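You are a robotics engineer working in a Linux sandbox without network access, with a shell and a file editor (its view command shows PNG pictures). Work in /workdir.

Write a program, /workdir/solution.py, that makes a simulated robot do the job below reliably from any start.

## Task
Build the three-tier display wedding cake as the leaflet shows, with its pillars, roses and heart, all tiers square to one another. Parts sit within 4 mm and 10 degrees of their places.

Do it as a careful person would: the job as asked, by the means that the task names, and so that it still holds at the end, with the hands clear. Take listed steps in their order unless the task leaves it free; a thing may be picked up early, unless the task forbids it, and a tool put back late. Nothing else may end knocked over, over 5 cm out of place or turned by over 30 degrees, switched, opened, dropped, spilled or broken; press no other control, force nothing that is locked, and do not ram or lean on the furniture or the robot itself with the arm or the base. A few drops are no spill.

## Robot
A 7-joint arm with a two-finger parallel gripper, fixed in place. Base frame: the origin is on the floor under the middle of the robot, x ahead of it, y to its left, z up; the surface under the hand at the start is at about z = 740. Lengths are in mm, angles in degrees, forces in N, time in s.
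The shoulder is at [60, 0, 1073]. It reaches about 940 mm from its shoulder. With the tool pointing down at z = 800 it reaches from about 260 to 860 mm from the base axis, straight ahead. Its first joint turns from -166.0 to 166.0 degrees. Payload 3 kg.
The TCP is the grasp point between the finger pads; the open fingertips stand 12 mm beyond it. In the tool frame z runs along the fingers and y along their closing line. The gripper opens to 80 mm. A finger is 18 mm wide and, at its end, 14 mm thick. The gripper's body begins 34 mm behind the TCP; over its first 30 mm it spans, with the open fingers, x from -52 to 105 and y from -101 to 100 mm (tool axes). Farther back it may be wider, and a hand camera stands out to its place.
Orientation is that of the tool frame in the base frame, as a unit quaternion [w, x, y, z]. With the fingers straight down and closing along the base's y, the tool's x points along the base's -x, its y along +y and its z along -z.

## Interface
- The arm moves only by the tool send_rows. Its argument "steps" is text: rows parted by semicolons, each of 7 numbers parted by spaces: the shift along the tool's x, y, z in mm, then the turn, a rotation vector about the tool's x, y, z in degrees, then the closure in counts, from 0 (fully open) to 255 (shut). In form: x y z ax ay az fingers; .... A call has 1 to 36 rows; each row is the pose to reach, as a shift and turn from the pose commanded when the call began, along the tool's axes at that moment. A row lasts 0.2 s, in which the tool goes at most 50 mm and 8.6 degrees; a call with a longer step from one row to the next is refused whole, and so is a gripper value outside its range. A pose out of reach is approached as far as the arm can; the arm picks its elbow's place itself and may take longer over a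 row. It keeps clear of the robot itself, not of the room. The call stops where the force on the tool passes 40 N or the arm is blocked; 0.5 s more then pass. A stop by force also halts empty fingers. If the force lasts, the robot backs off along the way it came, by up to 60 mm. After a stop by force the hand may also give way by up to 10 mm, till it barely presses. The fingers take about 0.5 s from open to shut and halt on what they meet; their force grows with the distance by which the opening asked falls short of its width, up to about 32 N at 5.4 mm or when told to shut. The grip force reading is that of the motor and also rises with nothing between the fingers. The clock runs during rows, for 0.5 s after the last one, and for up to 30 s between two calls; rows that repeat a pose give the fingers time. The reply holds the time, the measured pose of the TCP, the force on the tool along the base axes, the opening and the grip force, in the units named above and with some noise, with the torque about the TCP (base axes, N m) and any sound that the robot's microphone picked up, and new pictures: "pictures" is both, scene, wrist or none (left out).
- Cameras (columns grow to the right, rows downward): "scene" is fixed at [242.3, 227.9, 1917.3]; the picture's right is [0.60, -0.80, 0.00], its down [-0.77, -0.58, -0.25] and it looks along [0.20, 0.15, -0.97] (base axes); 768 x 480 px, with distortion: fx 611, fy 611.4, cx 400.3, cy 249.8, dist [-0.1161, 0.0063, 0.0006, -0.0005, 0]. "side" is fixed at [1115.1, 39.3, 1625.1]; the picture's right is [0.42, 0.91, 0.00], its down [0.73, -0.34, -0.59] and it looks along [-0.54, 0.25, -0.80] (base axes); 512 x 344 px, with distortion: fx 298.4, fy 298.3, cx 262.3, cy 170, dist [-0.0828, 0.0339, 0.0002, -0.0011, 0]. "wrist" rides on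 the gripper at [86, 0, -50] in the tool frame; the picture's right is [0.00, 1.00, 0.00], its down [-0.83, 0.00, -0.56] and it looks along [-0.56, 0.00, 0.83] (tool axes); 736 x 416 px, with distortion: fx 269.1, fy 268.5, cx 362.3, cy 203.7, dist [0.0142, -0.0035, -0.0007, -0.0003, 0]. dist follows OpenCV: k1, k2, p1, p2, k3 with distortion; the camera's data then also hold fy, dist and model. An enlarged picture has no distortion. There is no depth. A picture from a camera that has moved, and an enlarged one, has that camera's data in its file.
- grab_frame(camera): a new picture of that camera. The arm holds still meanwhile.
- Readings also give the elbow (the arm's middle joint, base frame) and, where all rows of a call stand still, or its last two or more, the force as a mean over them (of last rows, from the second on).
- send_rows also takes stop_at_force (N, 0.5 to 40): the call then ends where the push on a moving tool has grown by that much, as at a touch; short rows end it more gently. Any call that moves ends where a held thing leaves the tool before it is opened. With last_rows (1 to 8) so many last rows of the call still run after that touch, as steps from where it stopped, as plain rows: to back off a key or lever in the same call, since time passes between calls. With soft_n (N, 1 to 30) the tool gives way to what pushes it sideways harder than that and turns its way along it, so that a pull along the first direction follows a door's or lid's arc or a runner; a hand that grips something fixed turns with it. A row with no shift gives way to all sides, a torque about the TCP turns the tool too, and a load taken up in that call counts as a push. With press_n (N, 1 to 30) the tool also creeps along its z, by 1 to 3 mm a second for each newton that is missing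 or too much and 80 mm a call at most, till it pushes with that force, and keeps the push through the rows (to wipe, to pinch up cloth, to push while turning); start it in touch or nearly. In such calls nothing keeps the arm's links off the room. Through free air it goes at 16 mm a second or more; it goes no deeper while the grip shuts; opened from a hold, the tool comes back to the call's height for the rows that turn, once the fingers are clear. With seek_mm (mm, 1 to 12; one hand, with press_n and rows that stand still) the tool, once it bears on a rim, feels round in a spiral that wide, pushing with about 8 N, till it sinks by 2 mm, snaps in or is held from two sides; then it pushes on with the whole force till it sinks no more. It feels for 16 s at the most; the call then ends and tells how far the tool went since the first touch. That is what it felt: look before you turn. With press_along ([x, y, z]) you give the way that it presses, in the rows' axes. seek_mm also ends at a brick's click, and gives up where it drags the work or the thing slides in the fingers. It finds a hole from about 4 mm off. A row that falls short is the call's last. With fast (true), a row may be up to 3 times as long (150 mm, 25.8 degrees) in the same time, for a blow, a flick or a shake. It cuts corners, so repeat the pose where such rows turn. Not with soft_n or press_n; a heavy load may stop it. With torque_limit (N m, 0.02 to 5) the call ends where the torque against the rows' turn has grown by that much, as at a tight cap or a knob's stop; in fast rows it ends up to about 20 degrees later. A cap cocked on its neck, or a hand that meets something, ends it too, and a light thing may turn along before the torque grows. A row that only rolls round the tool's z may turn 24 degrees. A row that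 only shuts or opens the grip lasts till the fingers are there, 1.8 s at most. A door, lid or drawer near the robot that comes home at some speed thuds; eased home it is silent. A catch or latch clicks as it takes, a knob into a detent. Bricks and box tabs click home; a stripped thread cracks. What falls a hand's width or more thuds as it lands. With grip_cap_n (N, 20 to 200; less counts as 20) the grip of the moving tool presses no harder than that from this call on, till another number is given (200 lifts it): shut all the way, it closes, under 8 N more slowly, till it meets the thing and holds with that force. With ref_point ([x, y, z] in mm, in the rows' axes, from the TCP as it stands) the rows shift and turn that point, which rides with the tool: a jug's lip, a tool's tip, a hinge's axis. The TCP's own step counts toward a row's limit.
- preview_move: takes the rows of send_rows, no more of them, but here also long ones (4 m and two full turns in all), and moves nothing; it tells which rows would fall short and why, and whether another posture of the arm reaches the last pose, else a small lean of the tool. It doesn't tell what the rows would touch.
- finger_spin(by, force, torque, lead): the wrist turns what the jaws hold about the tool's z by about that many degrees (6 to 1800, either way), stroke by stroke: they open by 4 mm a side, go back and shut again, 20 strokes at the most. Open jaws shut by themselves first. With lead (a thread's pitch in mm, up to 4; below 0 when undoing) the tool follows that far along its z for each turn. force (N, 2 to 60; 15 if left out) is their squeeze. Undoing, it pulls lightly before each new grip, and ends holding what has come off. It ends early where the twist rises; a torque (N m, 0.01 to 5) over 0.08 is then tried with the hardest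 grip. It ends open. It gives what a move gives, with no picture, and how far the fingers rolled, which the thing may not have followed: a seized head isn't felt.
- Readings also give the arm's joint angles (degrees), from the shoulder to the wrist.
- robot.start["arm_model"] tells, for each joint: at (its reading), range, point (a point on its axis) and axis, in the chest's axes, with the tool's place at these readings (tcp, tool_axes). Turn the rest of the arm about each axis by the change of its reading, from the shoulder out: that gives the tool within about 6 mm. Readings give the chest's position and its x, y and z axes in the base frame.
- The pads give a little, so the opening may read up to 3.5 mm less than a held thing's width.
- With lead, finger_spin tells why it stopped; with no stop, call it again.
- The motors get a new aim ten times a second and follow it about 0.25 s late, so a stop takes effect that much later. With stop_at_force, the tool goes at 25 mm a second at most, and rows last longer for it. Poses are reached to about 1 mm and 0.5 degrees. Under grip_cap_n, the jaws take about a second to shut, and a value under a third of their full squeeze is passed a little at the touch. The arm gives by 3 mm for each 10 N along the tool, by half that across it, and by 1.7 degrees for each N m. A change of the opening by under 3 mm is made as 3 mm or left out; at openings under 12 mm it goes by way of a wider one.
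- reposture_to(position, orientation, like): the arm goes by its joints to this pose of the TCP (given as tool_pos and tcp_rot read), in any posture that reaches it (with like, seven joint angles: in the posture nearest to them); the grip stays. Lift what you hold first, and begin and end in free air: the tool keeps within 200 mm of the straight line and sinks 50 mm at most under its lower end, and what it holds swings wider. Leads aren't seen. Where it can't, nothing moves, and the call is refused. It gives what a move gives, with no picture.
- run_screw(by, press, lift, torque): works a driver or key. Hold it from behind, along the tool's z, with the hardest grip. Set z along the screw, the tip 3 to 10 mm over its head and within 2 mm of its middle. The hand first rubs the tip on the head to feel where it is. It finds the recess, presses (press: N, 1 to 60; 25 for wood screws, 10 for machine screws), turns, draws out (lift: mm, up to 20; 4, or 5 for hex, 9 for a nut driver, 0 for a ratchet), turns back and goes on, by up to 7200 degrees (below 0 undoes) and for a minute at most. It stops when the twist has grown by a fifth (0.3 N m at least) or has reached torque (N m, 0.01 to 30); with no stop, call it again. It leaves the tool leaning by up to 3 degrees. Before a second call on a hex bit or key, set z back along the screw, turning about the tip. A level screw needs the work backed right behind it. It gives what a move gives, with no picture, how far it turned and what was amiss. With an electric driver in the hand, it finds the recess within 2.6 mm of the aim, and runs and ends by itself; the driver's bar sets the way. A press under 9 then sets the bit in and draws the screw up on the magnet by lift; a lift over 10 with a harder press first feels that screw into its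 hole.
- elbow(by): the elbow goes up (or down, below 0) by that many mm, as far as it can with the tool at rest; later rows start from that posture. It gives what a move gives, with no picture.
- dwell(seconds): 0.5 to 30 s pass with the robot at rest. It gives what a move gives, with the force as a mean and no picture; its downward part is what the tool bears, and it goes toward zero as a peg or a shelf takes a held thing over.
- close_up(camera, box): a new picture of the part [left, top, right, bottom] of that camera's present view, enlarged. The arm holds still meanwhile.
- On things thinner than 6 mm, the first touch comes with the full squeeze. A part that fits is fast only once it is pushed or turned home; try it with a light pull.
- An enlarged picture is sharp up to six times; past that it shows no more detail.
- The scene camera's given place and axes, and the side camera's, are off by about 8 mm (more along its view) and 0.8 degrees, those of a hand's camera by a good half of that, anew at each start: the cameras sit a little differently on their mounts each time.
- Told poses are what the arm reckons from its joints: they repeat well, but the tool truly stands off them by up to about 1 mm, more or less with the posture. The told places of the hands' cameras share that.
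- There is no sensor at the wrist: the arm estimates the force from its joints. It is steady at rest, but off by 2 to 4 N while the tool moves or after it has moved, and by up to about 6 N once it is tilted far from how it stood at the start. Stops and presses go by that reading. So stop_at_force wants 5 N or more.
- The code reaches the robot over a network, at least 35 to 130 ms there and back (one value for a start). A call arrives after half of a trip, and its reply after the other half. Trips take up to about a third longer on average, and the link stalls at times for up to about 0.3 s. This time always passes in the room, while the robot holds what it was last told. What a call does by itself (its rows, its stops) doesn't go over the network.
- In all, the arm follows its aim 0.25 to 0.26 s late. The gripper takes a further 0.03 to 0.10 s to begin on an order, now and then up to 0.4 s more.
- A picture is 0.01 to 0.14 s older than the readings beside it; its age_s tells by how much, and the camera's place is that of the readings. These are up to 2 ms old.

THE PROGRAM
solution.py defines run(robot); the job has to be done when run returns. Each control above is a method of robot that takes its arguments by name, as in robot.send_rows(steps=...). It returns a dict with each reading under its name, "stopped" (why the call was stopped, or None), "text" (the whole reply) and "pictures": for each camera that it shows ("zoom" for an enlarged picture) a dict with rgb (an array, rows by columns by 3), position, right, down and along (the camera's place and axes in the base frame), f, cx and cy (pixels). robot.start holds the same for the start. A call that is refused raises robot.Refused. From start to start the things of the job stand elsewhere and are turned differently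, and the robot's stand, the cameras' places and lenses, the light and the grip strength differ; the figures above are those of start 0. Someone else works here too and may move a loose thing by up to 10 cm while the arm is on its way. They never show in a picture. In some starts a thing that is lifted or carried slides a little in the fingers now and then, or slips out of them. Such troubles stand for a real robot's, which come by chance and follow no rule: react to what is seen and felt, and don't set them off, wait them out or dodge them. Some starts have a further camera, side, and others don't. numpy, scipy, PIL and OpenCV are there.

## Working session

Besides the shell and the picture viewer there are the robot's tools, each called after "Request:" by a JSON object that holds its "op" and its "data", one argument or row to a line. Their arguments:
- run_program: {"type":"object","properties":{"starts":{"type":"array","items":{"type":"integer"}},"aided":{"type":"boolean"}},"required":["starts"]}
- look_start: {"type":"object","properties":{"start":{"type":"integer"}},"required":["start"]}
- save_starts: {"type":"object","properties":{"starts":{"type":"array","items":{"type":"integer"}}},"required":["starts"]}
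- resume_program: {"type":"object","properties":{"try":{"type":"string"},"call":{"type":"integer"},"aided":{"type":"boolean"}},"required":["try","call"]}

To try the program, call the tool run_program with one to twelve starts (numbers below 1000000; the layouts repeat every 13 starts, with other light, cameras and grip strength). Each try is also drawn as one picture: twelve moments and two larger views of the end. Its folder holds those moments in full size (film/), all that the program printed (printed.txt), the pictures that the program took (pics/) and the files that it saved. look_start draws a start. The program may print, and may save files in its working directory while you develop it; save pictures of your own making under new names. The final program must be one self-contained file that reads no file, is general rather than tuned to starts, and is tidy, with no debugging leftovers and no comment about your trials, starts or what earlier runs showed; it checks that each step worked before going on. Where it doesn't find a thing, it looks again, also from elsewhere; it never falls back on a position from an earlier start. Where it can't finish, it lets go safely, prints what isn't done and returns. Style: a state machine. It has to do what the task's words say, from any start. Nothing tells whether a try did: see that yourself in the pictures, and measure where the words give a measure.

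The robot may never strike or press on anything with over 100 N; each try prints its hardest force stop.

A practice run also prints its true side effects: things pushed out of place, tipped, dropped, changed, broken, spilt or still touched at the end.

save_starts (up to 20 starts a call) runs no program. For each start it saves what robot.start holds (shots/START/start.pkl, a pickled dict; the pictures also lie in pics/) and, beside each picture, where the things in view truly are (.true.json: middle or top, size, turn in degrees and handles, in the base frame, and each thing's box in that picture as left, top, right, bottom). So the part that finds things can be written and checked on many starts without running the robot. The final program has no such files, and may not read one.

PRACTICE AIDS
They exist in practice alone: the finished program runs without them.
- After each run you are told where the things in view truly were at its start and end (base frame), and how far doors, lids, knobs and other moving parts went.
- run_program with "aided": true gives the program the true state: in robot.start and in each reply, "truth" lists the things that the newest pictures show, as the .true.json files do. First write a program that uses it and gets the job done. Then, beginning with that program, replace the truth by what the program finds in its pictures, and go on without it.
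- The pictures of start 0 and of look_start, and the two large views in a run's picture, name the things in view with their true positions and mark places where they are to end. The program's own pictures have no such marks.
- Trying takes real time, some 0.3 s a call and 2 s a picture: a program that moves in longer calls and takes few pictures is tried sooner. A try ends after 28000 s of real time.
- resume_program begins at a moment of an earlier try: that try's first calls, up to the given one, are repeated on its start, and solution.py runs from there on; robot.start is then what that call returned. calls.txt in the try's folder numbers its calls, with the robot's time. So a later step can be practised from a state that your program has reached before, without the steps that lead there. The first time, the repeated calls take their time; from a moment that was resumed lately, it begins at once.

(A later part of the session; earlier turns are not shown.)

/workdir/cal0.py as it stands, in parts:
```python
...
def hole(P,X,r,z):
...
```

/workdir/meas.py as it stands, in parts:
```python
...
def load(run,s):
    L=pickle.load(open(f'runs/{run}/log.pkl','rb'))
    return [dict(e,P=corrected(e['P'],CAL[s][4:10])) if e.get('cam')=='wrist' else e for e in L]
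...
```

View /workdir/v/m.png

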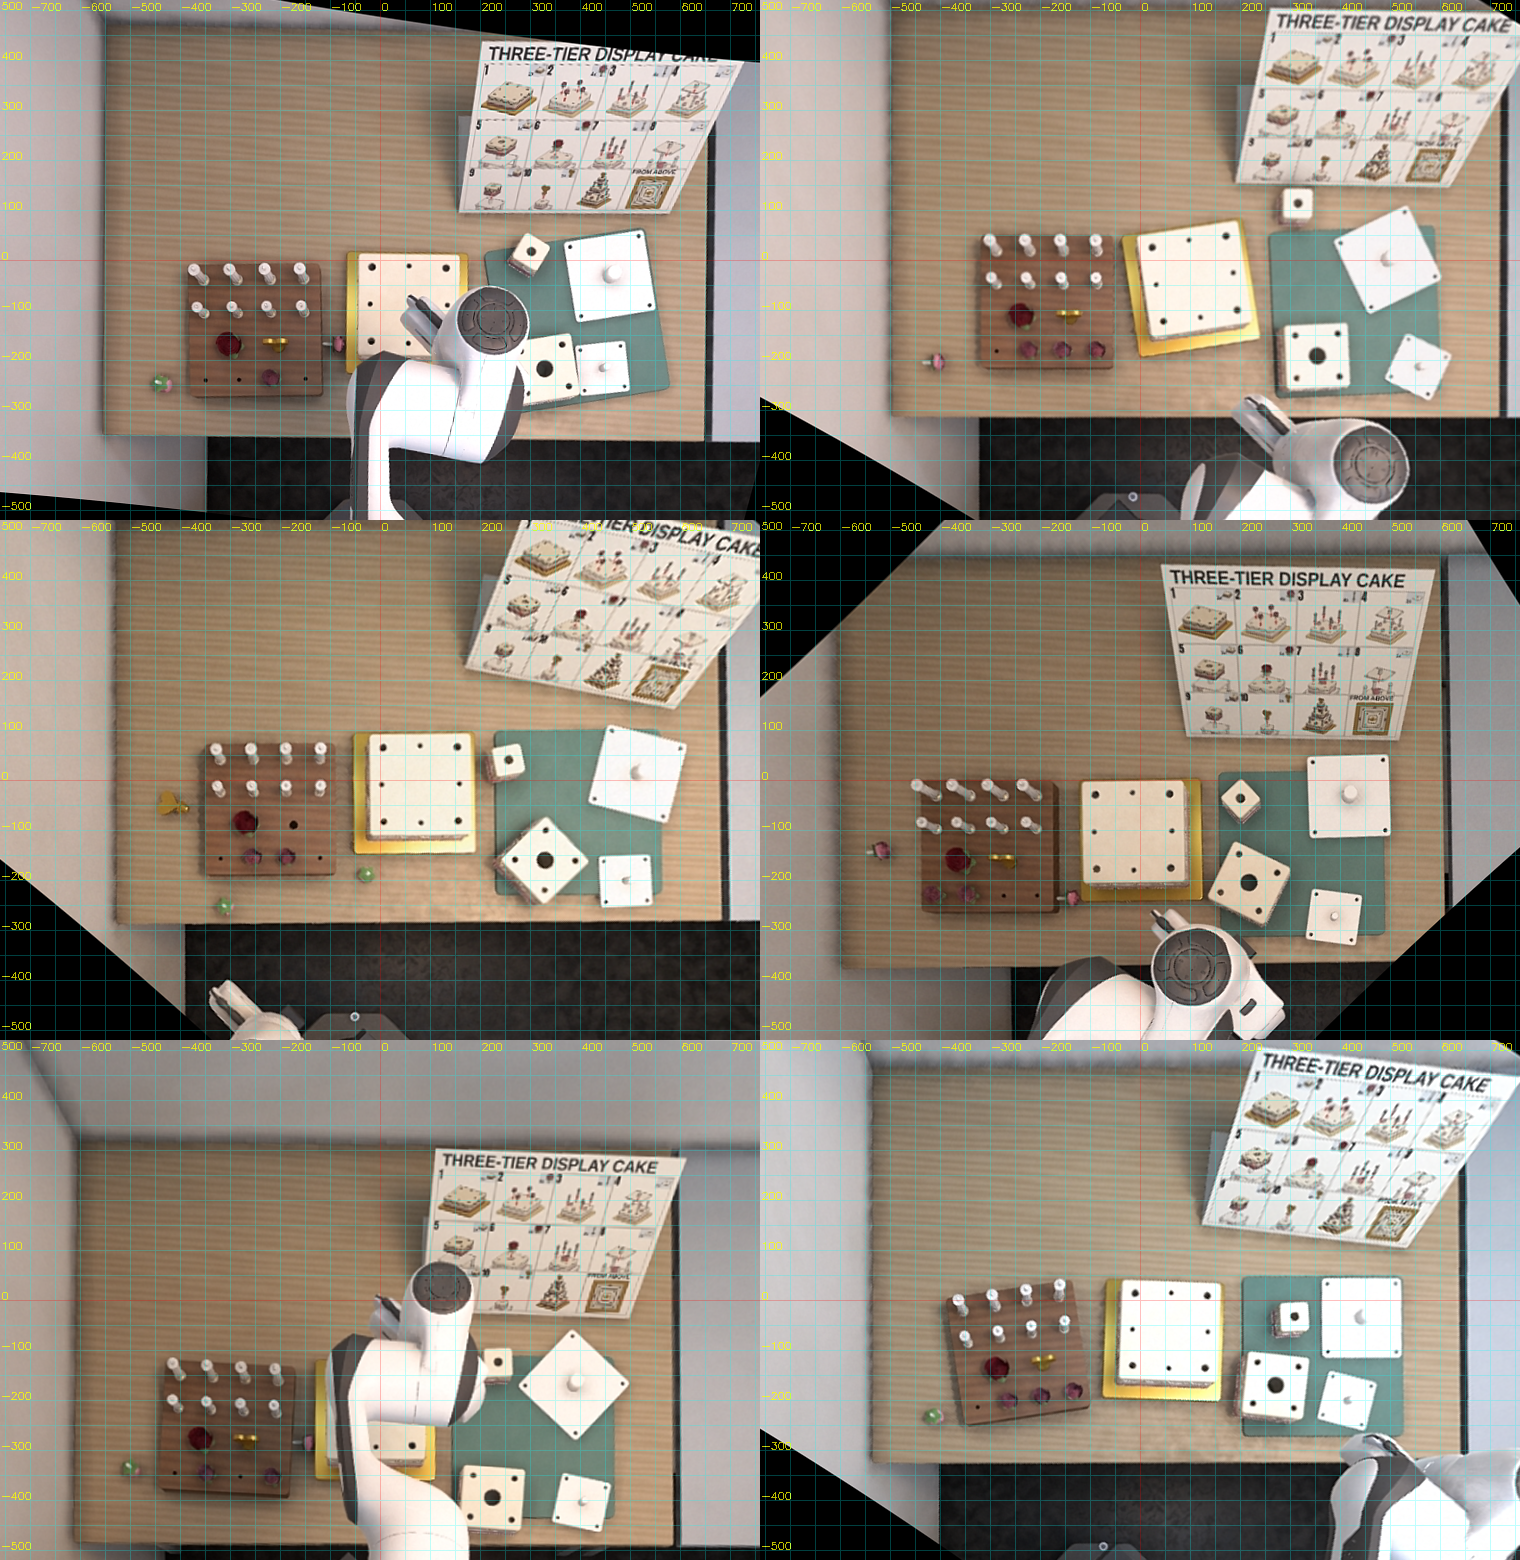

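```bash
mkdir -p /workdir/src; cd /workdir; cat > src/a_geom.py <<'E'
"""Builds the three-tier display cake of the leaflet.

Every part has a small solid model.  The models are fitted to the edges in the hand
camera's pictures, and the same models keep the hand clear of everything on the table.
A state machine takes the parts through locate, grasp, carry, set down and verify.
Lengths are in mm and angles in degrees; poses are 4 x 4 matrices in the base frame.
"""
from dataclasses import dataclass, field

import cv2
import numpy as np
from scipy.optimize import least_squares
from scipy.spatial.transform import Rotation


# ---------------------------------------------------------------------------- geometry

def shift(x=0.0, y=0.0, z=0.0):
    pose = np.eye(4)
    pose[:3, 3] = x, y, z
    return pose


def turn(x=0.0, y=0.0, z=0.0):
    """The pose of a rotation vector."""
    pose = np.eye(4)
    pose[:3, :3] = cv2.Rodrigues(np.radians(np.array([x, y, z], float)))[0]
    return pose


def rotation_vector(pose):
    return Rotation.from_matrix(pose[:3, :3]).as_rotvec(degrees=True)


def inverse(pose):
    result = np.eye(4)
    result[:3, :3] = pose[:3, :3].T
    result[:3, 3] = -pose[:3, 3] @ pose[:3, :3]
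    return result


def transform(pose, points):
    return np.asarray(points) @ pose[:3, :3].T + pose[:3, 3]


def placed(pose, position):
    """The pose's orientation at another position."""
    result = pose.copy()
    result[:3, 3] = position
    return result


def length(vectors):
    return np.linalg.norm(vectors, axis=-1)


def unit(vectors):
    return vectors / np.maximum(length(vectors), 1e-9)[..., None]


def angle_between(a, b):
    return np.degrees(np.arccos(np.clip(unit(np.asarray(a)) @ unit(np.asarray(b)), -1, 1)))


def bearing(vector):
    return np.degrees(np.arctan2(vector[1], vector[0]))


def tilt(pose):
    return angle_between(pose[:3, 2], UP)


def swing(a, b):
    """The shortest rotation that takes direction a to direction b."""
    axis = np.cross(a, b)
    return turn(*(unit(axis) if length(axis) > 1e-9 else np.array([1.0, 0, 0])) * angle_between(a, b))


def along_loop(corners, spacing):
    """Evenly spaced points of a closed polygon, and its direction at each."""
    sides = np.roll(corners, -1, 0) - corners
    ends = np.cumsum(length(sides))
    count = max(int(ends[-1] / spacing), 8)
    run = (np.arange(count) + 0.5) * ends[-1] / count
    side = np.searchsorted(ends, run)
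    way = unit(sides[side])
    return corners[side] + sides[side] - way * (ends[side] - run)[:, None], way


UP = np.array([0.0, 0.0, 1.0])
DOWNWARD = np.diag([-1.0, 1.0, -1.0, 1.0])


# ------------------------------------------------------------------------------ models

class Solid:
    """A convex piece: a rectangle (or a point) with a rim whose width changes along z.

    The profile lists (z, rim).  With one entry the piece is a flat mark, such as the mouth
    of a hole.  The colour names how its outline stands out; None means it is not fitted.
    """

    def __init__(self, colour, profile, half=(0, 0), frame=np.eye(4)):
        self.colour, self.half, self.frame, self.back = colour, np.array(half, float), frame, inverse(frame)
        self.z, self.rim = np.array(profile, float).T
        self.flat = len(self.z) == 1
        angles = np.radians(np.arange(4.5, 360, 9))
        ways = np.stack([np.cos(angles), np.sin(angles)], 1)
        self.rings = [transform(frame, np.c_[np.sign(ways) * half + ways * rim * 1.002, np.full(len(ways), z)])
                      for z, rim in profile]
        self.corners = np.vstack(self.rings)

    def distance(self, points):
        x, y, z = transform(self.back, points).T
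        x, y = abs(x) - self.half[0], abs(y) - self.half[1]
        side = np.hypot(np.maximum(x, 0), np.maximum(y, 0)) + np.minimum(np.maximum(x, y), 0)
        side -= np.interp(z, self.z, self.rim)
        end = np.maximum(self.z[0] - z, z - self.z[-1])
        return np.hypot(np.maximum(side, 0), np.maximum(end, 0)) + np.minimum(np.maximum(side, end), 0)

    def skin(self, spacing):
        """Points all over the surface."""
        size = 2 * (self.half + self.rim.max())
        steps = [np.linspace(-s / 2, s / 2, int(s / spacing) + 2) for s in size]
        heights = np.linspace(self.z[0], self.z[-1], int(np.ptp(self.z) / spacing) + 2)
        points = transform(self.frame, np.stack(np.meshgrid(*steps, heights[[0, -1]]), -1).reshape(-1, 3))
        rings = np.array(self.rings)
        walls = [along_loop(np.apply_along_axis(lambda c: np.interp(z, self.z, c), 0, rings), spacing)[0]
                 for z in heights]
        return np.vstack([points[self.distance(points) < 0.5]] + walls)


def disc(colour, diameter, low, high, frame=np.eye(4)):
    return Solid(colour, [(low, diameter / 2), (high, diameter / 2)], frame=frame)


def box(x, y, z, colour=None, corner=0.5, frame=np.eye(4)):
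    return Solid(colour, [(z[0], corner), (z[1], corner)], (np.ptp(x) / 2 - corner, np.ptp(y) / 2 - corner),
                 frame @ shift(np.mean(x), np.mean(y)))


def block(side, low, high, corner, colour=None):
    return box((-side / 2, side / 2), (-side / 2, side / 2), (low, high), colour, corner)


def face(colour, width, depth, z, corner, frame=np.eye(4)):
    return Solid(colour, [(z, corner)], (width / 2 - corner, depth / 2 - corner), frame)


def holes(diameter, places, z):
    return [Solid("dark", [(z, diameter / 2)], frame=shift(x, y)) for x, y in places]


def peg(colour, diameter, depth):
    return Solid(colour, [(-depth, diameter / 2 - 1.5), (1.5 - depth, diameter / 2), (0, diameter / 2)])


def corners_at(offset):
    return [(offset, offset), (-offset, offset), (-offset, -offset), (offset, -offset)]


def sides_at(offset):
    return [(0, offset), (-offset, 0), (offset, 0), (0, -offset)]


@dataclass(eq=False)
class Grip:
    """Where a part is pinched.  The roll is that of the closing line, from the part's y."""
    point: tuple
    width: float
    rolls: tuple = tuple(range(0, 360, 15))
    most_slant: float = 180


@dataclass(eq=False)
class Kind:
    """A sort of thing.  Its origin is the middle of the face that it is seated on."""
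    name: str
    solids: list
    grips: list = field(default_factory=list)
    depth: float = 0          # how far it goes into, or onto, its seat
    square: bool = False      # whether its turn about z matters

    def __post_init__(self):
        self.body = [solid for solid in self.solids if not solid.flat]
        self.corners = np.vstack([solid.corners for solid in self.solids])
        self.middle = (self.corners.min(0) + self.corners.max(0)) / 2
        self.radius = length(self.corners - self.middle).max()
        self.top = self.corners[:, 2].max()


@dataclass(eq=False)
class Thing:
    kind: Kind
    pose: np.ndarray
    seat: object = None       # the seat that it stands in, if any

    @property
    def middle(self):
        return transform(self.pose, self.kind.middle)

    def distance(self, points):
        local = transform(inverse(self.pose), points)
        return np.min([solid.distance(local) for solid in self.kind.body], 0)


def pillar(name, foot, depth, width, shaft, height, pin):
    solids = [peg("white", foot, depth), disc("white", width, 0, 5), disc(None, shaft + 2.5, 5, 7),
              disc("white", shaft, 7, height - 7), disc(None, shaft + 2.5, height - 7, height - 5),
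              disc("white", width, height - 5, height),
              Solid("white", [(height, pin / 2), (height + 6.5, pin / 2), (height + 9, 1.5)])]
    return Kind(name, solids, [Grip((0, 0, height - 3), width)], depth)


def plate(name, side, thickness, offset, bore, boss, height):
    top = thickness + height
    solids = [block(side, 0, thickness, 6), face("white", side, side, thickness, 6),
              Solid("white", [(thickness, boss / 2), (top - 2.5, boss / 2), (top, boss / 2 - 2.5)])]
    return Kind(name, solids + holes(bore, corners_at(offset), thickness),
                [Grip((0, 0, thickness + 16), boss, most_slant=30)], 9, True)


def tier(side, low, high):
    return [block(side, low, high, 5), block(side + 5, low, low + 15, 6), face("white", side, side, high, 5)]


ACROSS = turn(x=90)
RACK_ROW = (-96, -32, 32, 96)
QUARTERS = (0, 90, 180, 270)
TABLE_SIZE = 1200, 800

TABLE = Kind("table", [box((-600, 600), (-400, 400), (-40, 0)), face("any", *TABLE_SIZE, 0, 1)])
LEAFLET = Kind("leaflet", [box((-210, 210), (0, 297), (-8, 0), frame=turn(x=60)),
                           face("white", 420, 297, 0, 1, turn(x=60) @ shift(y=148.5))])
MAT = Kind("mat", [block(320, 0, 8, 10), face("teal", 320, 320, 8, 10)], square=True)
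RACK = Kind("rack", [block(256, 0, 32, 6), face("brown", 256, 256, 32, 6)], square=True)
BOTTOM_TIER = Kind("bottom tier", [block(240, 0, 10, 6)] + tier(190, 10, 74) + holes(15.8, corners_at(69), 74)
                   + holes(11, sides_at(72), 74), square=True)
MIDDLE_TIER = Kind("middle tier", tier(120, 0, 50) + holes(34, [(0, 0)], 50) + holes(13.8, corners_at(40), 50),
                   [Grip((x, y, 46), 48, rolls, 0) for (x, y), rolls in
                    zip(sides_at(36), [(0, 180), (90, 270), (90, 270), (0, 180)])], 25, True)
TOP_TIER = Kind("top tier", tier(54, 0, 40) + holes(18, [(0, 0)], 40), [Grip((0, 0, 32), 54, QUARTERS, 30)], 22, True)
LARGE_PLATE = plate("large plate", 160, 6, 69, 8.6, 28, 25)
SMALL_PLATE = plate("small plate", 100, 5, 40, 7.6, 15, 22)
LONG_PILLAR = pillar("long pillar", 12, 25, 21, 15.5, 62, 7)
SHORT_PILLAR = pillar("short pillar", 10, 20, 19, 13, 48, 6)
SMALL_ROSE = Kind("small rose", [peg("white", 7, 20), disc("green", 26, 0, 3),
                                 Solid("pink", [(3, 10), (8, 15), (14, 16.5), (19, 14), (22, 8)])],
                  [Grip((0, 0, 13), 33)], 20)
LARGE_ROSE = Kind("large rose", [peg("white", 28.5, 16), disc("green", 38, 0, 3),
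                                 Solid("red", [(3, 14), (11, 21), (19, 23), (26, 19), (30, 11)])],
                  [Grip((0, 0, 19), 46)], 16)
HEART = Kind("heart", [peg("gold", 14, 14), disc("gold", 24, 0, 4),
                       disc("gold", 26.4, -4.5, 4.5, shift(11.7, 0, 35) @ ACROSS),
                       disc("gold", 26.4, -4.5, 4.5, shift(-11.7, 0, 35) @ ACROSS),
                       box((-14.5, 14.5), (-14.5, 14.5), (-4.5, 4.5), "gold", frame=shift(z=25) @ ACROSS @ turn(z=45))],
             [Grip((0, 0, 38), 9, (0, 180)), Grip((0, 0, 35), 50, (90, 270))], 14, True)


def hand_model(opening):
    """The gripper with its camera, in the tool frame."""
    solids = [box((-20, 20), (-101, 101), (-50, -34), corner=8), box((-31, 31), (-101, 101), (-105, -50), corner=15),
              box((-52, -28), (-18, 18), (-78, -38)), box((80, 106), (-14, 14), (-75, -43)),
              box((30, 85), (-12, 12), (-95, -60))]
    for side in (turn(), turn(z=180)):
        solids += [box((-9, 9), (opening / 2, opening / 2 + 14), (-8, 12), frame=side),
                   box((-10.5, 10.5), (opening / 2, opening / 2 + 26), (-34, -8), frame=side)]
    return Kind("hand", solids)
E
cat > src/b_vision.py <<'E'


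# ------------------------------------------------------------------------------ vision

# How each colour stands out from its surroundings in (brightness, redness, blueness).
CONTRAST = {"dark": (-1, 0, 0), "white": (0.6, 0, 1.5), "pink": (0, 1, 1.5), "red": (0, 1, 0.5),
            "green": (0, -2, -0.5), "gold": (0, 0, -1.5), "teal": (0, -2, 0), "brown": (-1, 1.5, 0),
            "any": (0, 0, 0)}


class View:
    """A picture with its camera's pose, and the things that may hide others in it."""

    def __init__(self, picture, hand=None):
        self.told = shift(*picture["position"])
        axes = np.array([picture["right"], picture["down"], picture["along"]]).T
        self.told[:3, :3] = Rotation.from_matrix(axes).as_matrix()
        self.pose, self.hand = self.told, hand
        self.focal = np.array([picture["f"], picture.get("fy", picture["f"])])
        self.centre = np.array([picture["cx"], picture["cy"]])
        self.lens = picture.get("dist")
        self.rgb = np.asarray(picture["rgb"])
        self.size = np.array(self.rgb.shape[1::-1])
        smooth = cv2.GaussianBlur(self.rgb.astype(np.float32), (0, 0), 0.7) + 12
        self.features = np.dstack([smooth.mean(2), np.log(smooth[..., 0] / smooth[..., 1]),
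                                   np.log(smooth[..., 2] / smooth[..., 1])])

    @property
    def eye(self):
        return self.pose[:3, 3]

    def project(self, points, pose=None):
        local = transform(inverse(self.pose if pose is None else pose), points)
        ray = np.clip(local[..., :2] / np.maximum(local[..., 2:], 1), -1.6, 1.6)
        if self.lens is not None:
            k1, k2, p1, p2 = self.lens[:4]
            square = (ray ** 2).sum(-1, keepdims=True)
            ray = ray * (1 + k1 * square + k2 * square ** 2 + 2 * (ray @ [p2, p1])[..., None]) + square * [p2, p1]
        return ray * self.focal + self.centre

    def pixels_per_mm(self, points):
        return self.focal[0] / np.maximum((points - self.eye) @ self.pose[:3, 2], 1)

    def shows(self, pixels, margin=2):
        return ((pixels > margin) & (pixels < self.size - 1 - margin)).all(-1)

    def sample(self, pixels, image=None):
        image = self.features if image is None else image
        return cv2.remap(image, pixels.astype(np.float32), None, cv2.INTER_LINEAR, borderMode=cv2.BORDER_REPLICATE)

    def hidden(self, points, things, skip=None):
        """Which points have one of the things between them and the camera."""
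        ways, reach = unit(self.eye - points), length(self.eye - points)
        blocked = np.zeros(len(points), bool)
        for thing in things:
            run = np.clip(((thing.middle - points) * ways).sum(1), 0, reach)
            near = np.flatnonzero(length(points + ways * run[:, None] - thing.middle) < thing.kind.radius + 1)
            start, way = transform(inverse(thing.pose), points[near]), ways[near] @ thing.pose[:3, :3]
            for index, solid in enumerate(thing.kind.solids if len(near) else []):
                if not solid.flat and (skip is None or skip != (thing, index)):
                    run, least = np.full(len(near), 1.5), np.full(len(near), np.inf)
                    for _ in range(12):
                        gap = solid.distance(start + way * run[:, None])
                        least, run = np.minimum(least, gap), np.minimum(run + np.maximum(gap, 1.5), reach[near])
                    blocked[near] |= least < 0
        return blocked

    def outline(self, thing, others=(), spacing=1.5):
        """The thing's visible edge points and directions in its own frame, and their colours."""
        eye = transform(inverse(thing.pose), self.eye)
        points, ways, contrasts = [], [], []
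        for index, solid in enumerate(thing.kind.solids):
            if solid.colour is None or solid.flat and transform(solid.back, eye)[2] < solid.z[0]:
                continue
            loop = solid.corners
            if not solid.flat:
                pixels = self.project(transform(thing.pose, loop)).astype(np.float32)
                loop = loop[cv2.convexHull(pixels, clockwise=True, returnPoints=False)[:, 0]]
            point, way = along_loop(loop, max(spacing, np.ptp(loop, axis=0).max() / 30))
            keep = ~self.hidden(transform(thing.pose, point), [thing], (thing, index))
            points.append(point[keep])
            ways.append(way[keep])
            contrasts.append(np.tile(CONTRAST[solid.colour], (keep.sum(), 1)))
        if not points:
            return np.zeros((3, 0, 3))
        points, ways, contrasts = np.vstack(points), np.vstack(ways), np.vstack(contrasts)
        world = transform(thing.pose, points)
        keep = self.shows(self.project(world)) & ~self.hidden(world, [t for t in (*others, self.hand) if t])
        return points[keep], ways[keep], contrasts[keep]

    def normals(self, pose, points, ways):
        """The pixels of edge points, and the directions out of the outline there."""
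        pixels = self.project(transform(pose, points))
        along = unit(self.project(transform(pose, points + 0.1 * ways)) - pixels)
        return pixels, np.stack([-along[:, 1], along[:, 0]], 1)

    def find_edges(self, pose, outline, reach):
        """Looks across the outline for the likeliest edges: their pixels, normals and strengths."""
        points, ways, contrasts = outline
        pixels, normals = self.normals(pose, points, ways)
        scale = self.pixels_per_mm(transform(pose, points))
        step = np.maximum(reach * scale / 12, 0.35)
        offsets = np.arange(-14, 15)
        lines = pixels[:, None] + normals[:, None] * (step[:, None] * offsets)[..., None]
        sideways = (normals[:, ::-1] * [1, -1] * np.maximum(0.4 * scale, 1)[:, None])[:, None]
        profile = np.mean([self.sample(lines + k * sideways) for k in (-1, -0.5, 0, 0.5, 1)], 0)
        change = profile[:, :-2] - profile[:, 2:]
        change[..., 0] /= profile[..., 0].mean(1, keepdims=True)
        change *= np.maximum(1.2 / step, 1)[:, None, None]
        strength = np.maximum((change * contrasts[:, None]).sum(2), 0) + 0.5 * length(change)
        before, here, after = strength[:, :-2], strength[:, 1:-1], strength[:, 2:]
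        merit = np.where((here >= before) & (here > after), here / (here + 0.2), 0)
        best = np.argmax(merit * np.exp(-0.5 * (offsets[2:-2] / 8) ** 2), 1)
        before, here, after, merit = (a[np.arange(len(best)), best] for a in (before, here, after, merit))
        offset = offsets[2:-2][best] + np.clip(0.5 * (after - before) / np.maximum(2 * here - before - after, 1e-9), -1, 1)
        return pixels + normals * (offset * step)[:, None], normals, merit, scale


def nudged(pose, change, pivot, axes=np.eye(3)):
    """The pose shifted by change[:3] and turned by change[3:] about the pivot, both in the given axes."""
    return shift(*(pivot + axes @ change[:3])) @ turn(*(axes @ change[3:])) @ shift(*-pivot) @ pose


def fit(thing, views, others, spread, reaches=(3, 1.5, 0.8), axes=np.eye(3)):
    """Fits a thing to the edges in the views, held near its pose by the spread of each of its
    six freedoms.  Gives the pose and the share of its outline that lies on edges."""
    change, pivot = np.zeros(6), thing.middle
    spread = np.array(spread, float)
    for reach in reaches:
        trial = Thing(thing.kind, nudged(thing.pose, change, pivot, axes))
        outlines = [(view, view.outline(trial, others)) for view in views]
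        seen = [(view, outline[0], *view.find_edges(trial.pose, outline, reach))
                for view, outline in outlines if len(outline[0]) > 5]
        if not seen:
            return thing.pose, 0.0

        def misses(change):
            pose = nudged(thing.pose, change, pivot, axes)
            return np.concatenate([((view.project(transform(pose, points)) - found) * normals).sum(1) / scale
                                   for view, points, found, normals, _, scale in seen])

        merit = np.concatenate([s[4] for s in seen])
        grain = np.concatenate([np.maximum(reach / 5, 0.5 / s[5]) for s in seen])
        slopes = np.stack([misses(change + 0.01 * step) for step in np.eye(6)], 1)
        base = misses(change)
        slopes, miss, start = (slopes - base[:, None]) / 0.01, base, change
        for widen in (4, 2, 1, 1, 1, 1):
            weight = merit / ((widen * grain) ** 2 + miss ** 2) * min(1, 60 * len(seen) / len(miss))
            change = start + np.linalg.solve(slopes.T * weight @ slopes + np.diag(spread ** -2),
                                             -slopes.T * weight @ base - start / spread ** 2)
            miss = base + slopes @ (change - start)
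    return nudged(thing.pose, change, pivot, axes), float(np.mean((merit > 0.2) & (abs(miss) < 2.5 * grain)))
E
cat > lib.py <<'E'
import glob,pickle,sys,time
exec(''.join(open(f).read() for f in sorted(glob.glob('/workdir/src/*.py'))))
np.set_printoptions(precision=2,suppress=True,linewidth=170)
CAL=pickle.load(open('/workdir/cal.pkl','rb'))
def oldviews(run,s):
    L=pickle.load(open(f'/workdir/runs/{run}/log.pkl','rb')); out=[]
    for e in L:
        if e.get('cam')=='wrist':
            T=shift(*e['p']); T[:3,:3]=e['R']
            v=View(e['P'],Thing(hand_model(e['w']),T)); v.pose=v.told@shift(*CAL[s][4:7])@turn(*CAL[s][7:10]); v.tag=e['tag']; v.e=e; out.append(v)
    return out,L
def draw(v,things,others=(),sc=1,allsol=False,col=(0,255,255)):
    im=cv2.resize(v.rgb,None,fx=sc,fy=sc,interpolation=cv2.INTER_CUBIC) if sc!=1 else v.rgb.copy()
    for t in things:
        if allsol:
            for s in t.kind.solids:
                for r in s.rings:
                    W=transform(t.pose,r)
                    if ((W-v.eye)@v.pose[:3,2]>5).all(): cv2.polylines(im,[np.int32((v.project(W)+.5)*sc*16-8)],True,col,1,cv2.LINE_AA,4)
        else:
            P=v.outline(t,[o for o in others if o is not t],1.0)[0]
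            for p in v.project(transform(t.pose,P)): cv2.circle(im,tuple(np.int32((p+.5)*sc*16-8)),14,col,-1,cv2.LINE_AA,4)
    return im
def crop(v,im,X,half,out=360,sc=1):
    c=(v.project(np.array(X,float))+.5)*sc-.5; h=half*v.pixels_per_mm(np.array(X,float))*sc; k=out/2/h
    return cv2.warpAffine(im,np.array([[k,0,out/2-k*c[0]],[0,k,out/2-k*c[1]]]),(out,out),flags=cv2.INTER_AREA if k<1 else cv2.INTER_LINEAR)
def sheet(ims,cols=2,f='/workdir/v/m.png'):
    H=max(i.shape[0] for i in ims);W=max(i.shape[1] for i in ims); o=np.zeros((H*-(-len(ims)//cols),W*cols,3),np.uint8)
    for k,i in enumerate(ims): o[k//cols*H:k//cols*H+i.shape[0],k%cols*W:k%cols*W+i.shape[1]]=i
    cv2.imwrite(f,o[...,::-1])
def pp(T): return '%s yaw %.2f tilt %.2f'%(T[:3,3],bearing(T[:3,0]),tilt(T))
E
cat > t.py <<'E'
from lib import *
V,L=oldviews('003_start0',0)
print([(i,v.tag,int(v.focal[0])) for i,v in enumerate(V)])
V,L=oldviews('007_start0',0)
print([(i,v.tag,int(v.focal[0])) for i,v in enumerate(V)])
c=Thing(BOTTOM_TIER,shift(*CAL[0][:2],CAL[0][2]-74)@turn(z=CAL[0][3]))
W,_=oldviews('004_start0',0); Z=[v for v in W if v.tag=='cakez']
t=time.time(); T,q=fit(c,Z,[],[5,5,5,2,2,2]); print(pp(T),q,time.time()-t,pp(c.pose))
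c.pose=T
sheet([draw(Z[0],[c]),draw(Z[2],[c]),draw(V[0],[V[0].hand],allsol=True),draw(V[2],[V[2].hand],allsol=True)])
E
python3 t.py
```

```text
[(0, 'cake', 269), (1, 'cake', 269), (2, 'hole', 1875), (3, 'hole', 1886), (4, 'cake', 269), (5, 'cake', 269), (6, 'cake', 269), (7, 'cake', 269), (8, 'rack', 269), (9, 'part', 1107), (10, 'part', 1201), (11, 'part', 1398), (12, 'part', 1421), (13, 'part', 1178), (14, 'part', 1720), (15, 'rack', 269), (16, 'part', 875), (17, 'part', 1064), (18, 'part', 1435), (19, 'part', 1670), (20, 'part', 1204), (21, 'part', 1746), (22, 'rack', 269), (23, 'part', 1347), (24, 'part', 1470), (25, 'part', 1279), (26, 'part', 1491), (27, 'part', 1299), (28, 'part', 2153), (29, 'mat', 269), (30, 'part', 737), (31, 'part', 540), (32, 'part', 771), (33, 'part', 1315), (34, 'mat', 269), (35, 'part', 547), (36, 'part', 583), (37, 'part', 736), (38, 'part', 1036), (39, 'mat', 269), (40, 'part', 741), (41, 'part', 558), (42, 'part', 924), (43, 'part', 1036)]
[(0, 'longopen', 269), (1, 'longopenz', 509), (2, 'longshut', 269), (3, 'longshutz', 509), (4, 'longup', 269), (5, 'longupz', 507), (6, 'shortopen', 269), (7, 'shortopenz', 507), (8, 'shortshut', 269), (9, 'shortshutz', 509), (10, 'shortup', 269), (11, 'shortupz', 509), (12, 'roseopen', 269), (13, 'roseopenz', 509), (14, 'roseshut', 269), (15, 'roseshutz', 507), (16, 'roseup', 269), (17, 'roseupz', 509), (18, 'bigopen', 269), (19, 'bigopenz', 509), (20, 'bigshut', 269), (21, 'bigshutz', 509), (22, 'bigup', 269), (23, 'bigupz', 507), (24, 'heartopen', 269), (25, 'heartopenz', 509), (26, 'heartshut', 269), (27, 'heartshutz', 511), (28, 'heartup', 269), (29, 'heartupz', 509)]
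[492.74 400.34 739.73] yaw -45.12 tilt 0.21 0.656004828002414 0.23167920112609863 [492.6  400.01 739.42] yaw -45.09 tilt 0.00
```

View /workdir/v/m.png

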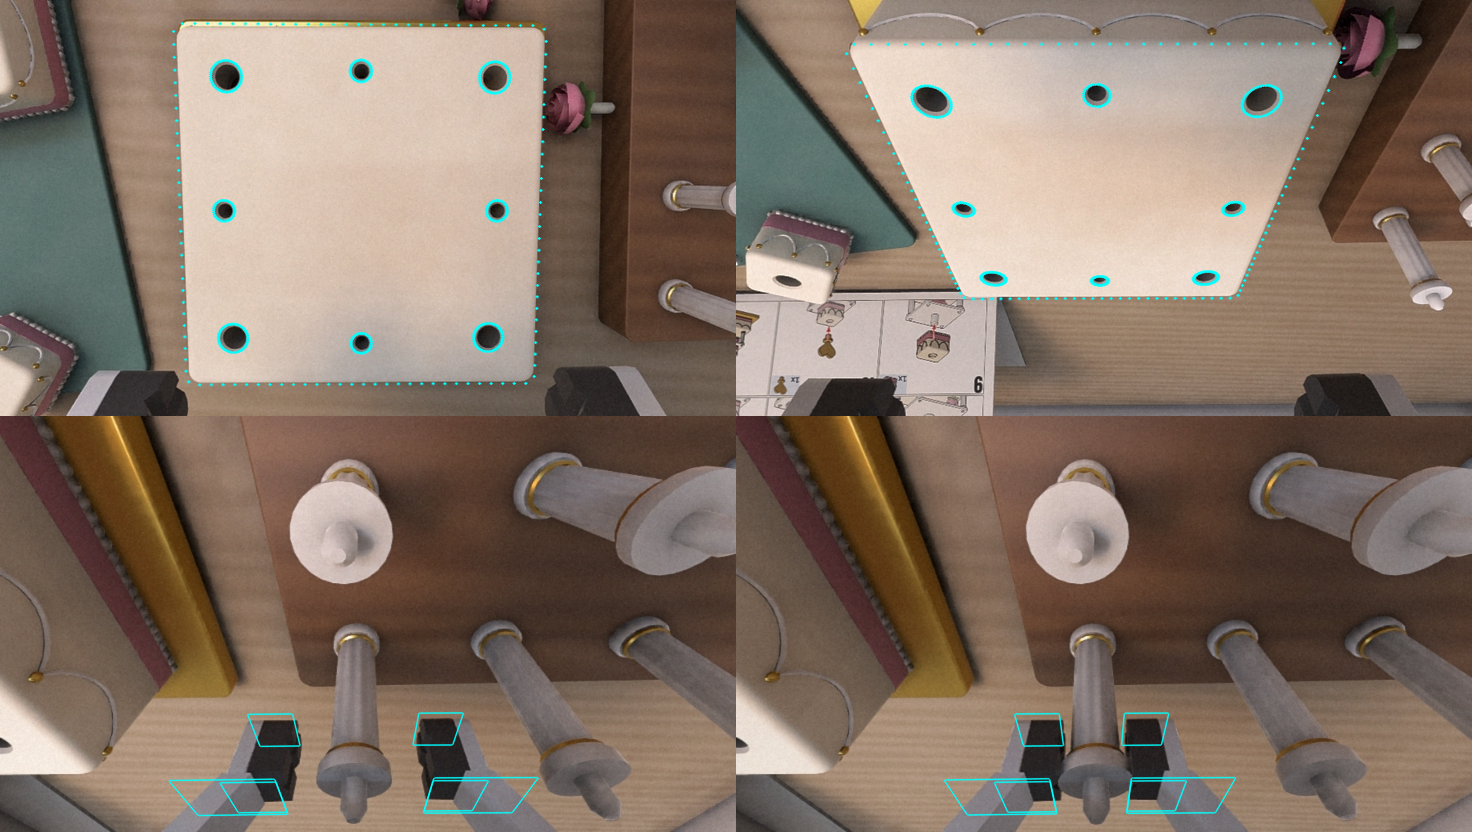

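```bash
cd /workdir; cat > t.py <<'E'
from lib import *
V,L=oldviews('003_start0',0)
R=shift(254,580,739.5)@turn(z=-43)
P={'long':(LONG_PILLAR,shift(390,582,771.5)),'short':(SHORT_PILLAR,shift(346,536,771.5)),'rose':(SMALL_ROSE,shift(212,487,771.5)),'big':(LARGE_ROSE,shift(200,586,771.5)),'heart':(HEART,shift(266,525,771.5)@turn(z=-43))}
ims=[]
for n,(k,T) in P.items():
    t=Thing(k,shift(1.5,0)@T)
    Z=[v for v in V if v.tag=='part' and v.focal[0]>800 and abs(v.project(t.middle)-v.size/2).max()<60]
    T,q=fit(t,Z,[Thing(RACK,R)],[5,5,5,2,2,2],(4,3,1.5,.8)); t.pose=T; print(n,len(Z),pp(T),q)
    for v in Z[:3]: ims.append(crop(v,draw(v,[t],[Thing(RACK,R)]),t.middle,k.radius*.85,400))
sheet(ims,4)
E
python3 t.py
```

```text
long 3 [391.92 583.31 771.67] yaw -1.11 tilt 0.85 0.7229166666666667
short 3 [347.15 536.64 771.9 ] yaw 0.51 tilt 0.64 0.8043956043956044
rose 3 [213.19 487.96 771.68] yaw -0.85 tilt 2.09 0.6190476190476191
big 3 [201.29 586.92 772.53] yaw -0.17 tilt 3.69 0.5687830687830688
heart 3 [266.92 525.97 770.96] yaw -41.31 tilt 1.06 0.629881154499151
```

View /workdir/v/m.png

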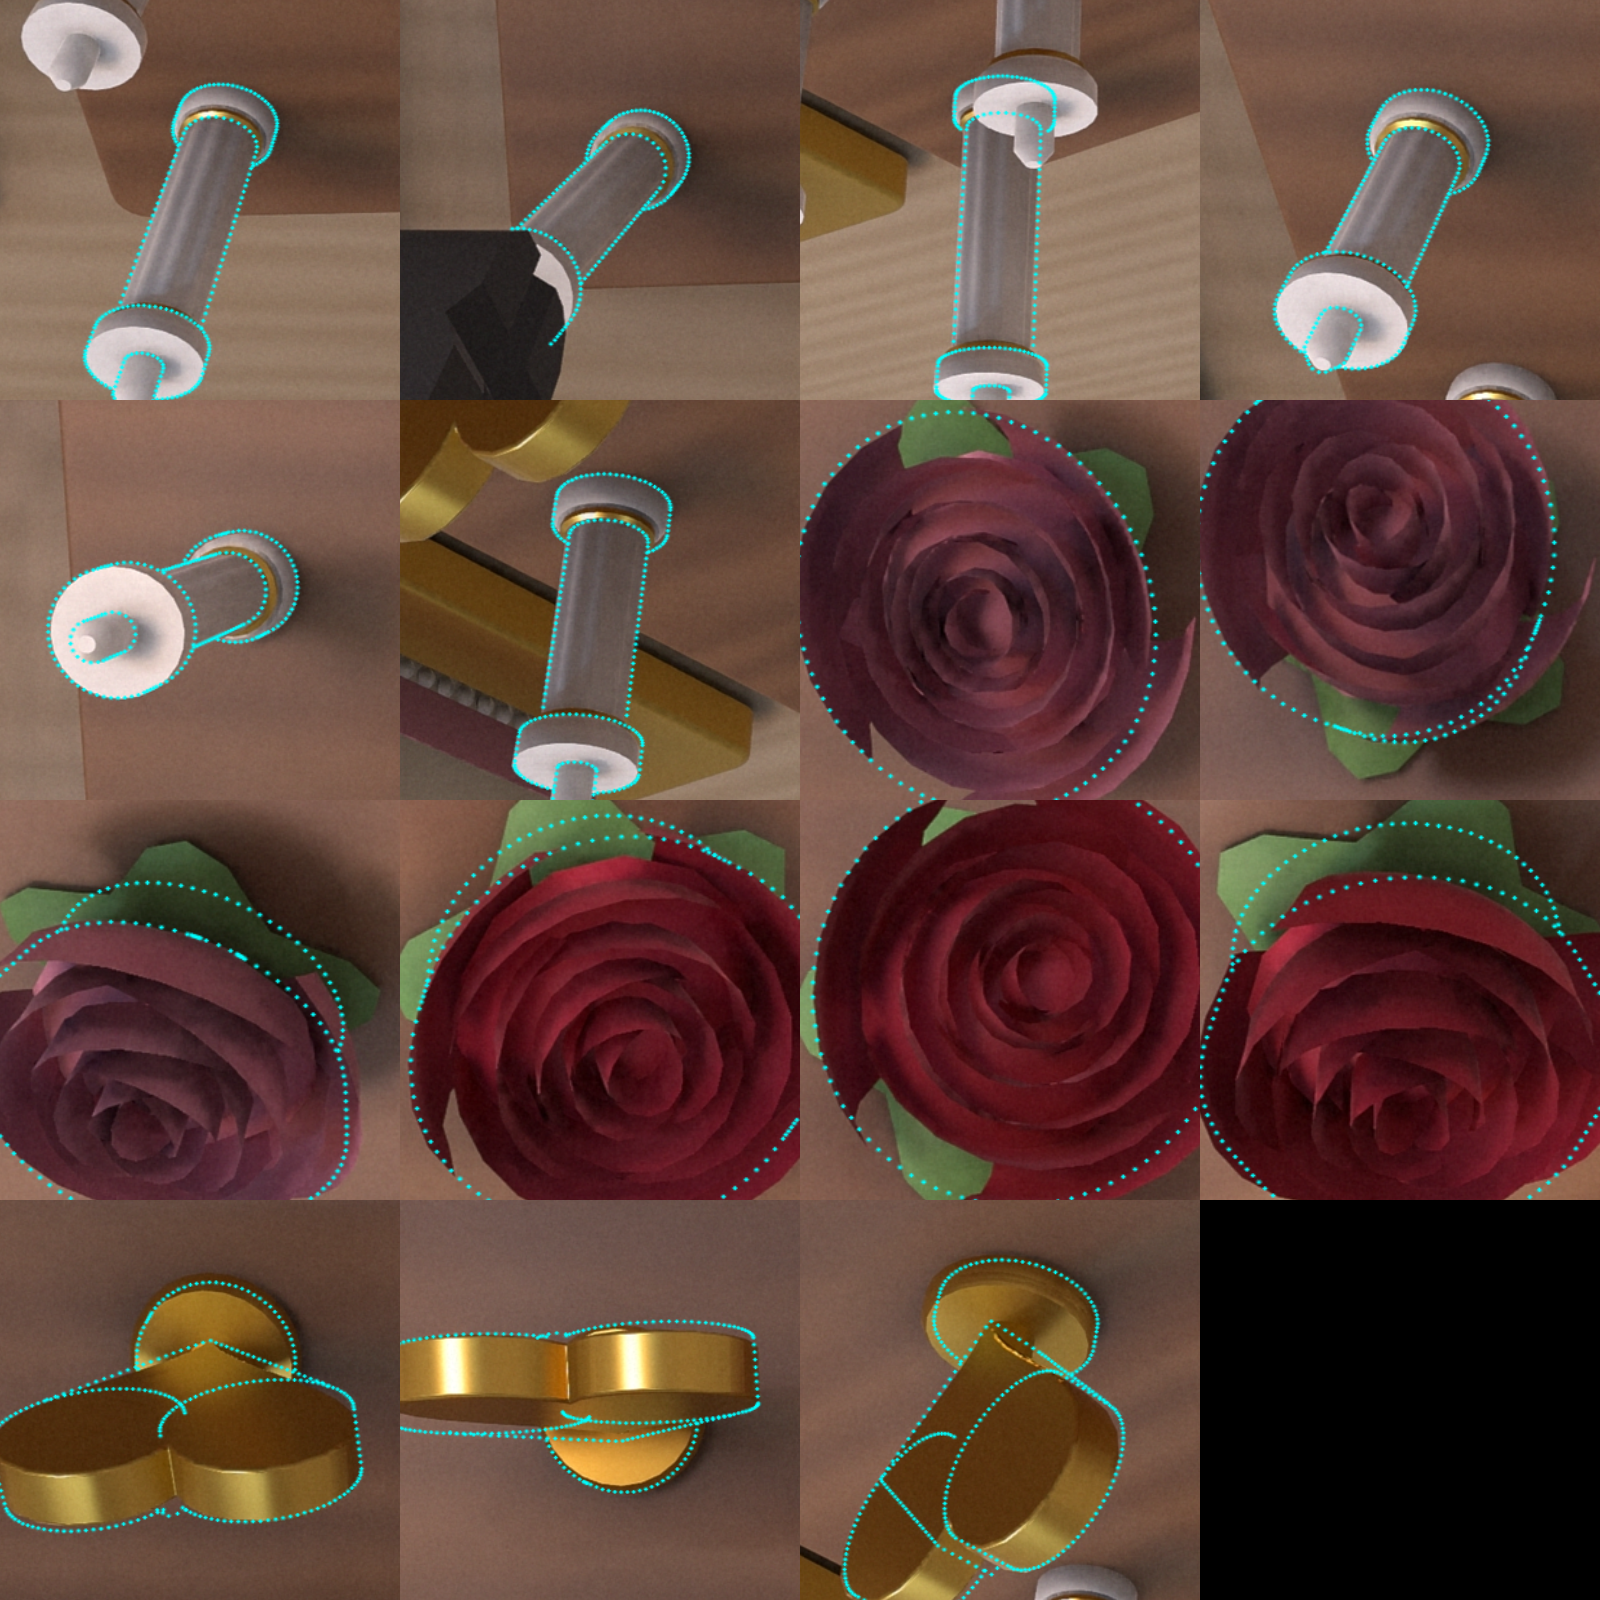

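```bash
cd /workdir; python3 - <<'E'
import re
s=open('src/b_vision.py').read()
s=s.replace("""            keep = ~self.hidden(transform(thing.pose, point), [thing], (thing, index))
""","""            keep = ~self.hidden(transform(thing.pose, point), [thing], (thing, index))
            for other in thing.kind.body:
                if other is not solid and not solid.flat:
                    keep &= other.distance(point) > 0.3
""")
open('src/b_vision.py','w').write(s)
s=open('src/a_geom.py').read()
s=s.replace("""    return [block(side, low, high, 5), block(side + 5, low, low + 15, 6), face("white", side, side, high, 5)]""",
"""    return [Solid(None, [(low, 6), (high - 3.5, 6), (high, 2.5)], (side / 2 - 6,) * 2),
            block(side + 5, low, low + 15, 6), face("white", side - 2.2, side - 2.2, high - 1.1, 5)]""")
open('src/a_geom.py','w').write(s)
E
cat > dims.py <<'E'
from lib import *
import copy
def rayres(sol,T,eye,dirs,dep):
    Ti=inverse(T); o=transform(Ti,eye); d=dirs@T[:3,:3]
    if sol.flat:
        o=transform(sol.back,o); d=d@sol.frame[:3,:3]; P=o+d*((sol.z[0]-o[2])/d[:,2:]); q=abs(P[:,:2])-sol.half
        return length(np.maximum(q,0))+np.minimum(q.max(1),0)-sol.rim[0]
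    s=np.linspace(-4,4,81); P=o+d[:,None]*(dep[:,None]+s)[...,None]
    return sol.distance(P.reshape(-1,3)).reshape(len(d),-1).min(1)
def dimfit(build,par,inst,reaches=(2,1,.6),prior=1.0,spread=(3,3,3,2,2,2),fs=.1):
    names=list(par); x=np.array([par[n] for n in names],float); x0=x.copy()
    poses=[i[0] for i in inst]; ch=np.zeros((len(inst),6))
    for reach in reaches:
        K=build(**dict(zip(names,x))); obs=[]
        for k,(T0,views,others) in enumerate(inst):
            T=nudged(T0,ch[k],T0[:3,3])
            for j,sol in enumerate(K.solids):
                if sol.colour is None: continue
                K2=copy.copy(K); K2.solids=[copy.copy(s) for s in K.solids]
                for jj,s in enumerate(K2.solids):
                    if jj!=j: s.colour=None
                K2.body=[s for s in K2.solids if not s.flat]
                for v in views:
                    o=v.outline(Thing(K2,T),others,1.)
                    if len(o[0])<3: continue
                    px,n,m,sc=v.find_edges(T,o,reach); ok=m>.2
                    if ok.sum()<2: continue
                    xy=cv2.undistortPoints(px[:,None],np.array([[v.focal[0],0,v.centre[0]],[0,v.focal[1],v.centre[1]],[0,0,1]]),np.array(v.lens if v.lens is not None else [0]*5,float))[:,0]
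                    d=unit(np.c_[xy,np.ones(len(xy))]@v.pose[:3,:3].T)
                    obs.append((k,j,v.eye,d[ok],length(transform(T,o[0])-v.eye)[ok],m[ok]))
        def res(q):
            K=build(**dict(zip(names,q[:len(x)]))); c=q[len(x):].reshape(-1,6); Ts=[nudged(T,c[k],T[:3,3]) for k,T in enumerate(poses)]
            return np.concatenate([rayres(K.solids[j],Ts[k],e,d,dep)*m for k,j,e,d,dep,m in obs]+[(q[:len(x)]-x0)/prior*.1,(c/np.array(spread)).ravel()*.3])
        s=least_squares(res,np.r_[x,ch.ravel()],loss='soft_l1',f_scale=fs,diff_step=None,max_nfev=8,x_scale=1.)
        x=s.x[:len(x)]; ch=s.x[len(x):].reshape(-1,6)
    print({n:round(float(v),2) for n,v in zip(names,x)},'mad %.3f'%np.median(abs(s.fun)),len(s.fun))
    Ts=[nudged(T,ch[k],T[:3,3]) for k,T in enumerate(poses)]
    for T in Ts[:6]: print('   ',pp(T))
    return build(**dict(zip(names,x))),Ts
E
cat > t.py <<'E'
from dims import *
V,L=oldviews('003_start0',0); H,_=oldviews('007_start0',0)
R=Thing(RACK,shift(254,580,739.5)@turn(z=-43))
def near(X): return [v for v in V if v.tag=='part' and abs(v.project(np.array(X,float))-v.size/2).max()<60]
def pil(foot,depth,w,s0,s1,h,pin,t,ph):
    return Kind('p',[peg("white", foot, depth), disc("white", w, 0, t), disc(None, s0 + 2.5, t, t+2),
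              Solid("white", [(t+2,s0/2),(h-t-2,s1/2)]), disc(None, s1 + 2.5, h - t-2, h - t),
              disc("white", w, h - t, h),
              Solid("white", [(h, pin / 2), (h + ph-2.5, pin / 2), (h + ph, 1.5)])])
def inh(tag,T):
    a=[v for v in H if v.tag==tag+'shutz'][0]; b=[v for v in H if v.tag==tag+'upz'][0]
    T2=b.hand.pose@inverse(a.hand.pose)@T
    K={'long':LONG_PILLAR,'short':SHORT_PILLAR,'heart':HEART,'big':LARGE_ROSE,'rose':SMALL_ROSE}[tag]
    T2,q=fit(Thing(K,T2),[b],[R],[2,2,.3,2,2,2],(4,3,1.5,.8)); print(tag,q)
    return (T2,[b],[R])
T=shift(391.9,583.3,771.6); dimfit(pil,dict(foot=12,depth=25,w=21,s0=15.5,s1=15,h=62,pin=7,t=5,ph=9),[(T,near([391,583,795]),[R]),inh('long',T)],spread=(3,3,.3,2,2,2))
T=shift(347.15,536.6,771.6); dimfit(pil,dict(foot=10,depth=20,w=19,s0=13,s1=13,h=48,pin=6,t=5,ph=9),[(T,near([347,536,790]),[R]),inh('short',T)],spread=(3,3,.3,2,2,2))
def heart(pg,dp,dd,dh,lr,lx,lz,th,sq,sz):
    return Kind('h',[peg("gold", pg, dp), disc("gold", dd, 0, dh),
                       disc("gold", 2*lr, -th/2, th/2, shift(lx, 0, lz) @ ACROSS),
                       disc("gold", 2*lr, -th/2, th/2, shift(-lx, 0, lz) @ ACROSS),
                       box((-sq/2, sq/2), (-sq/2, sq/2), (-th/2, th/2), "gold", frame=shift(z=sz) @ ACROSS @ turn(z=45))])
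T=shift(266.9,526,771.6)@turn(z=-42); K,Ts=dimfit(heart,dict(pg=14,dp=14,dd=25,dh=4,lr=13.2,lx=11.7,lz=35,th=8,sq=29,sz=25),[(T,near([267,526,795]),[R]),inh('heart',T)],spread=(3,3,.3,2,2,2))
ims=[crop(v,draw(v,[Thing(K,Ts[0])],[R]),Ts[0][:3,3]+[0,0,25],40,400) for v in near([267,526,795])]
b=[v for v in H if v.tag=='heartupz'][0]; ims.append(crop(b,draw(b,[Thing(K,Ts[1])],[R]),Ts[1][:3,3]+[0,0,10],30,400))
for v in V[29:]: ims.append(cv2.resize(v.rgb,(400,226)))
sheet(ims[:4]+[np.vstack(ims[k:k+2]) for k in (4,6,9,11)],4)
E
python3 t.py
```

```text
long 0.9254658385093167
{'foot': 12.18, 'depth': 23.49, 'w': 21.1, 's0': 16.12, 's1': 15.21, 'h': 62.54, 'pin': 7.25, 't': 4.68, 'ph': 9.17} mad 0.070 754
    [392.16 583.38 771.31] yaw 0.00 tilt 0.25
    [390.16 582.71 831.06] yaw 0.03 tilt 1.46
short 0.8297872340425532
{'foot': 10.16, 'depth': 19.22, 'w': 18.94, 's0': 14.05, 's1': 13.02, 'h': 48.31, 'pin': 6.21, 't': 4.66, 'ph': 8.82} mad 0.074 766
    [347.43 536.73 771.61] yaw 0.00 tilt 0.29
    [347.42 537.62 832.15] yaw 0.11 tilt 1.65
heart 0.6871165644171779
{'pg': 15.37, 'dp': 13.19, 'dd': 25.54, 'dh': 4.66, 'lr': 12.76, 'lx': 11.85, 'lz': 35.76, 'th': 7.75, 'sq': 27.94, 'sz': 25.87} mad 0.081 889
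    [266.32 525.45 771.12] yaw -43.50 tilt 0.10
    [264.49 526.69 831.23] yaw -43.09 tilt 0.90
```

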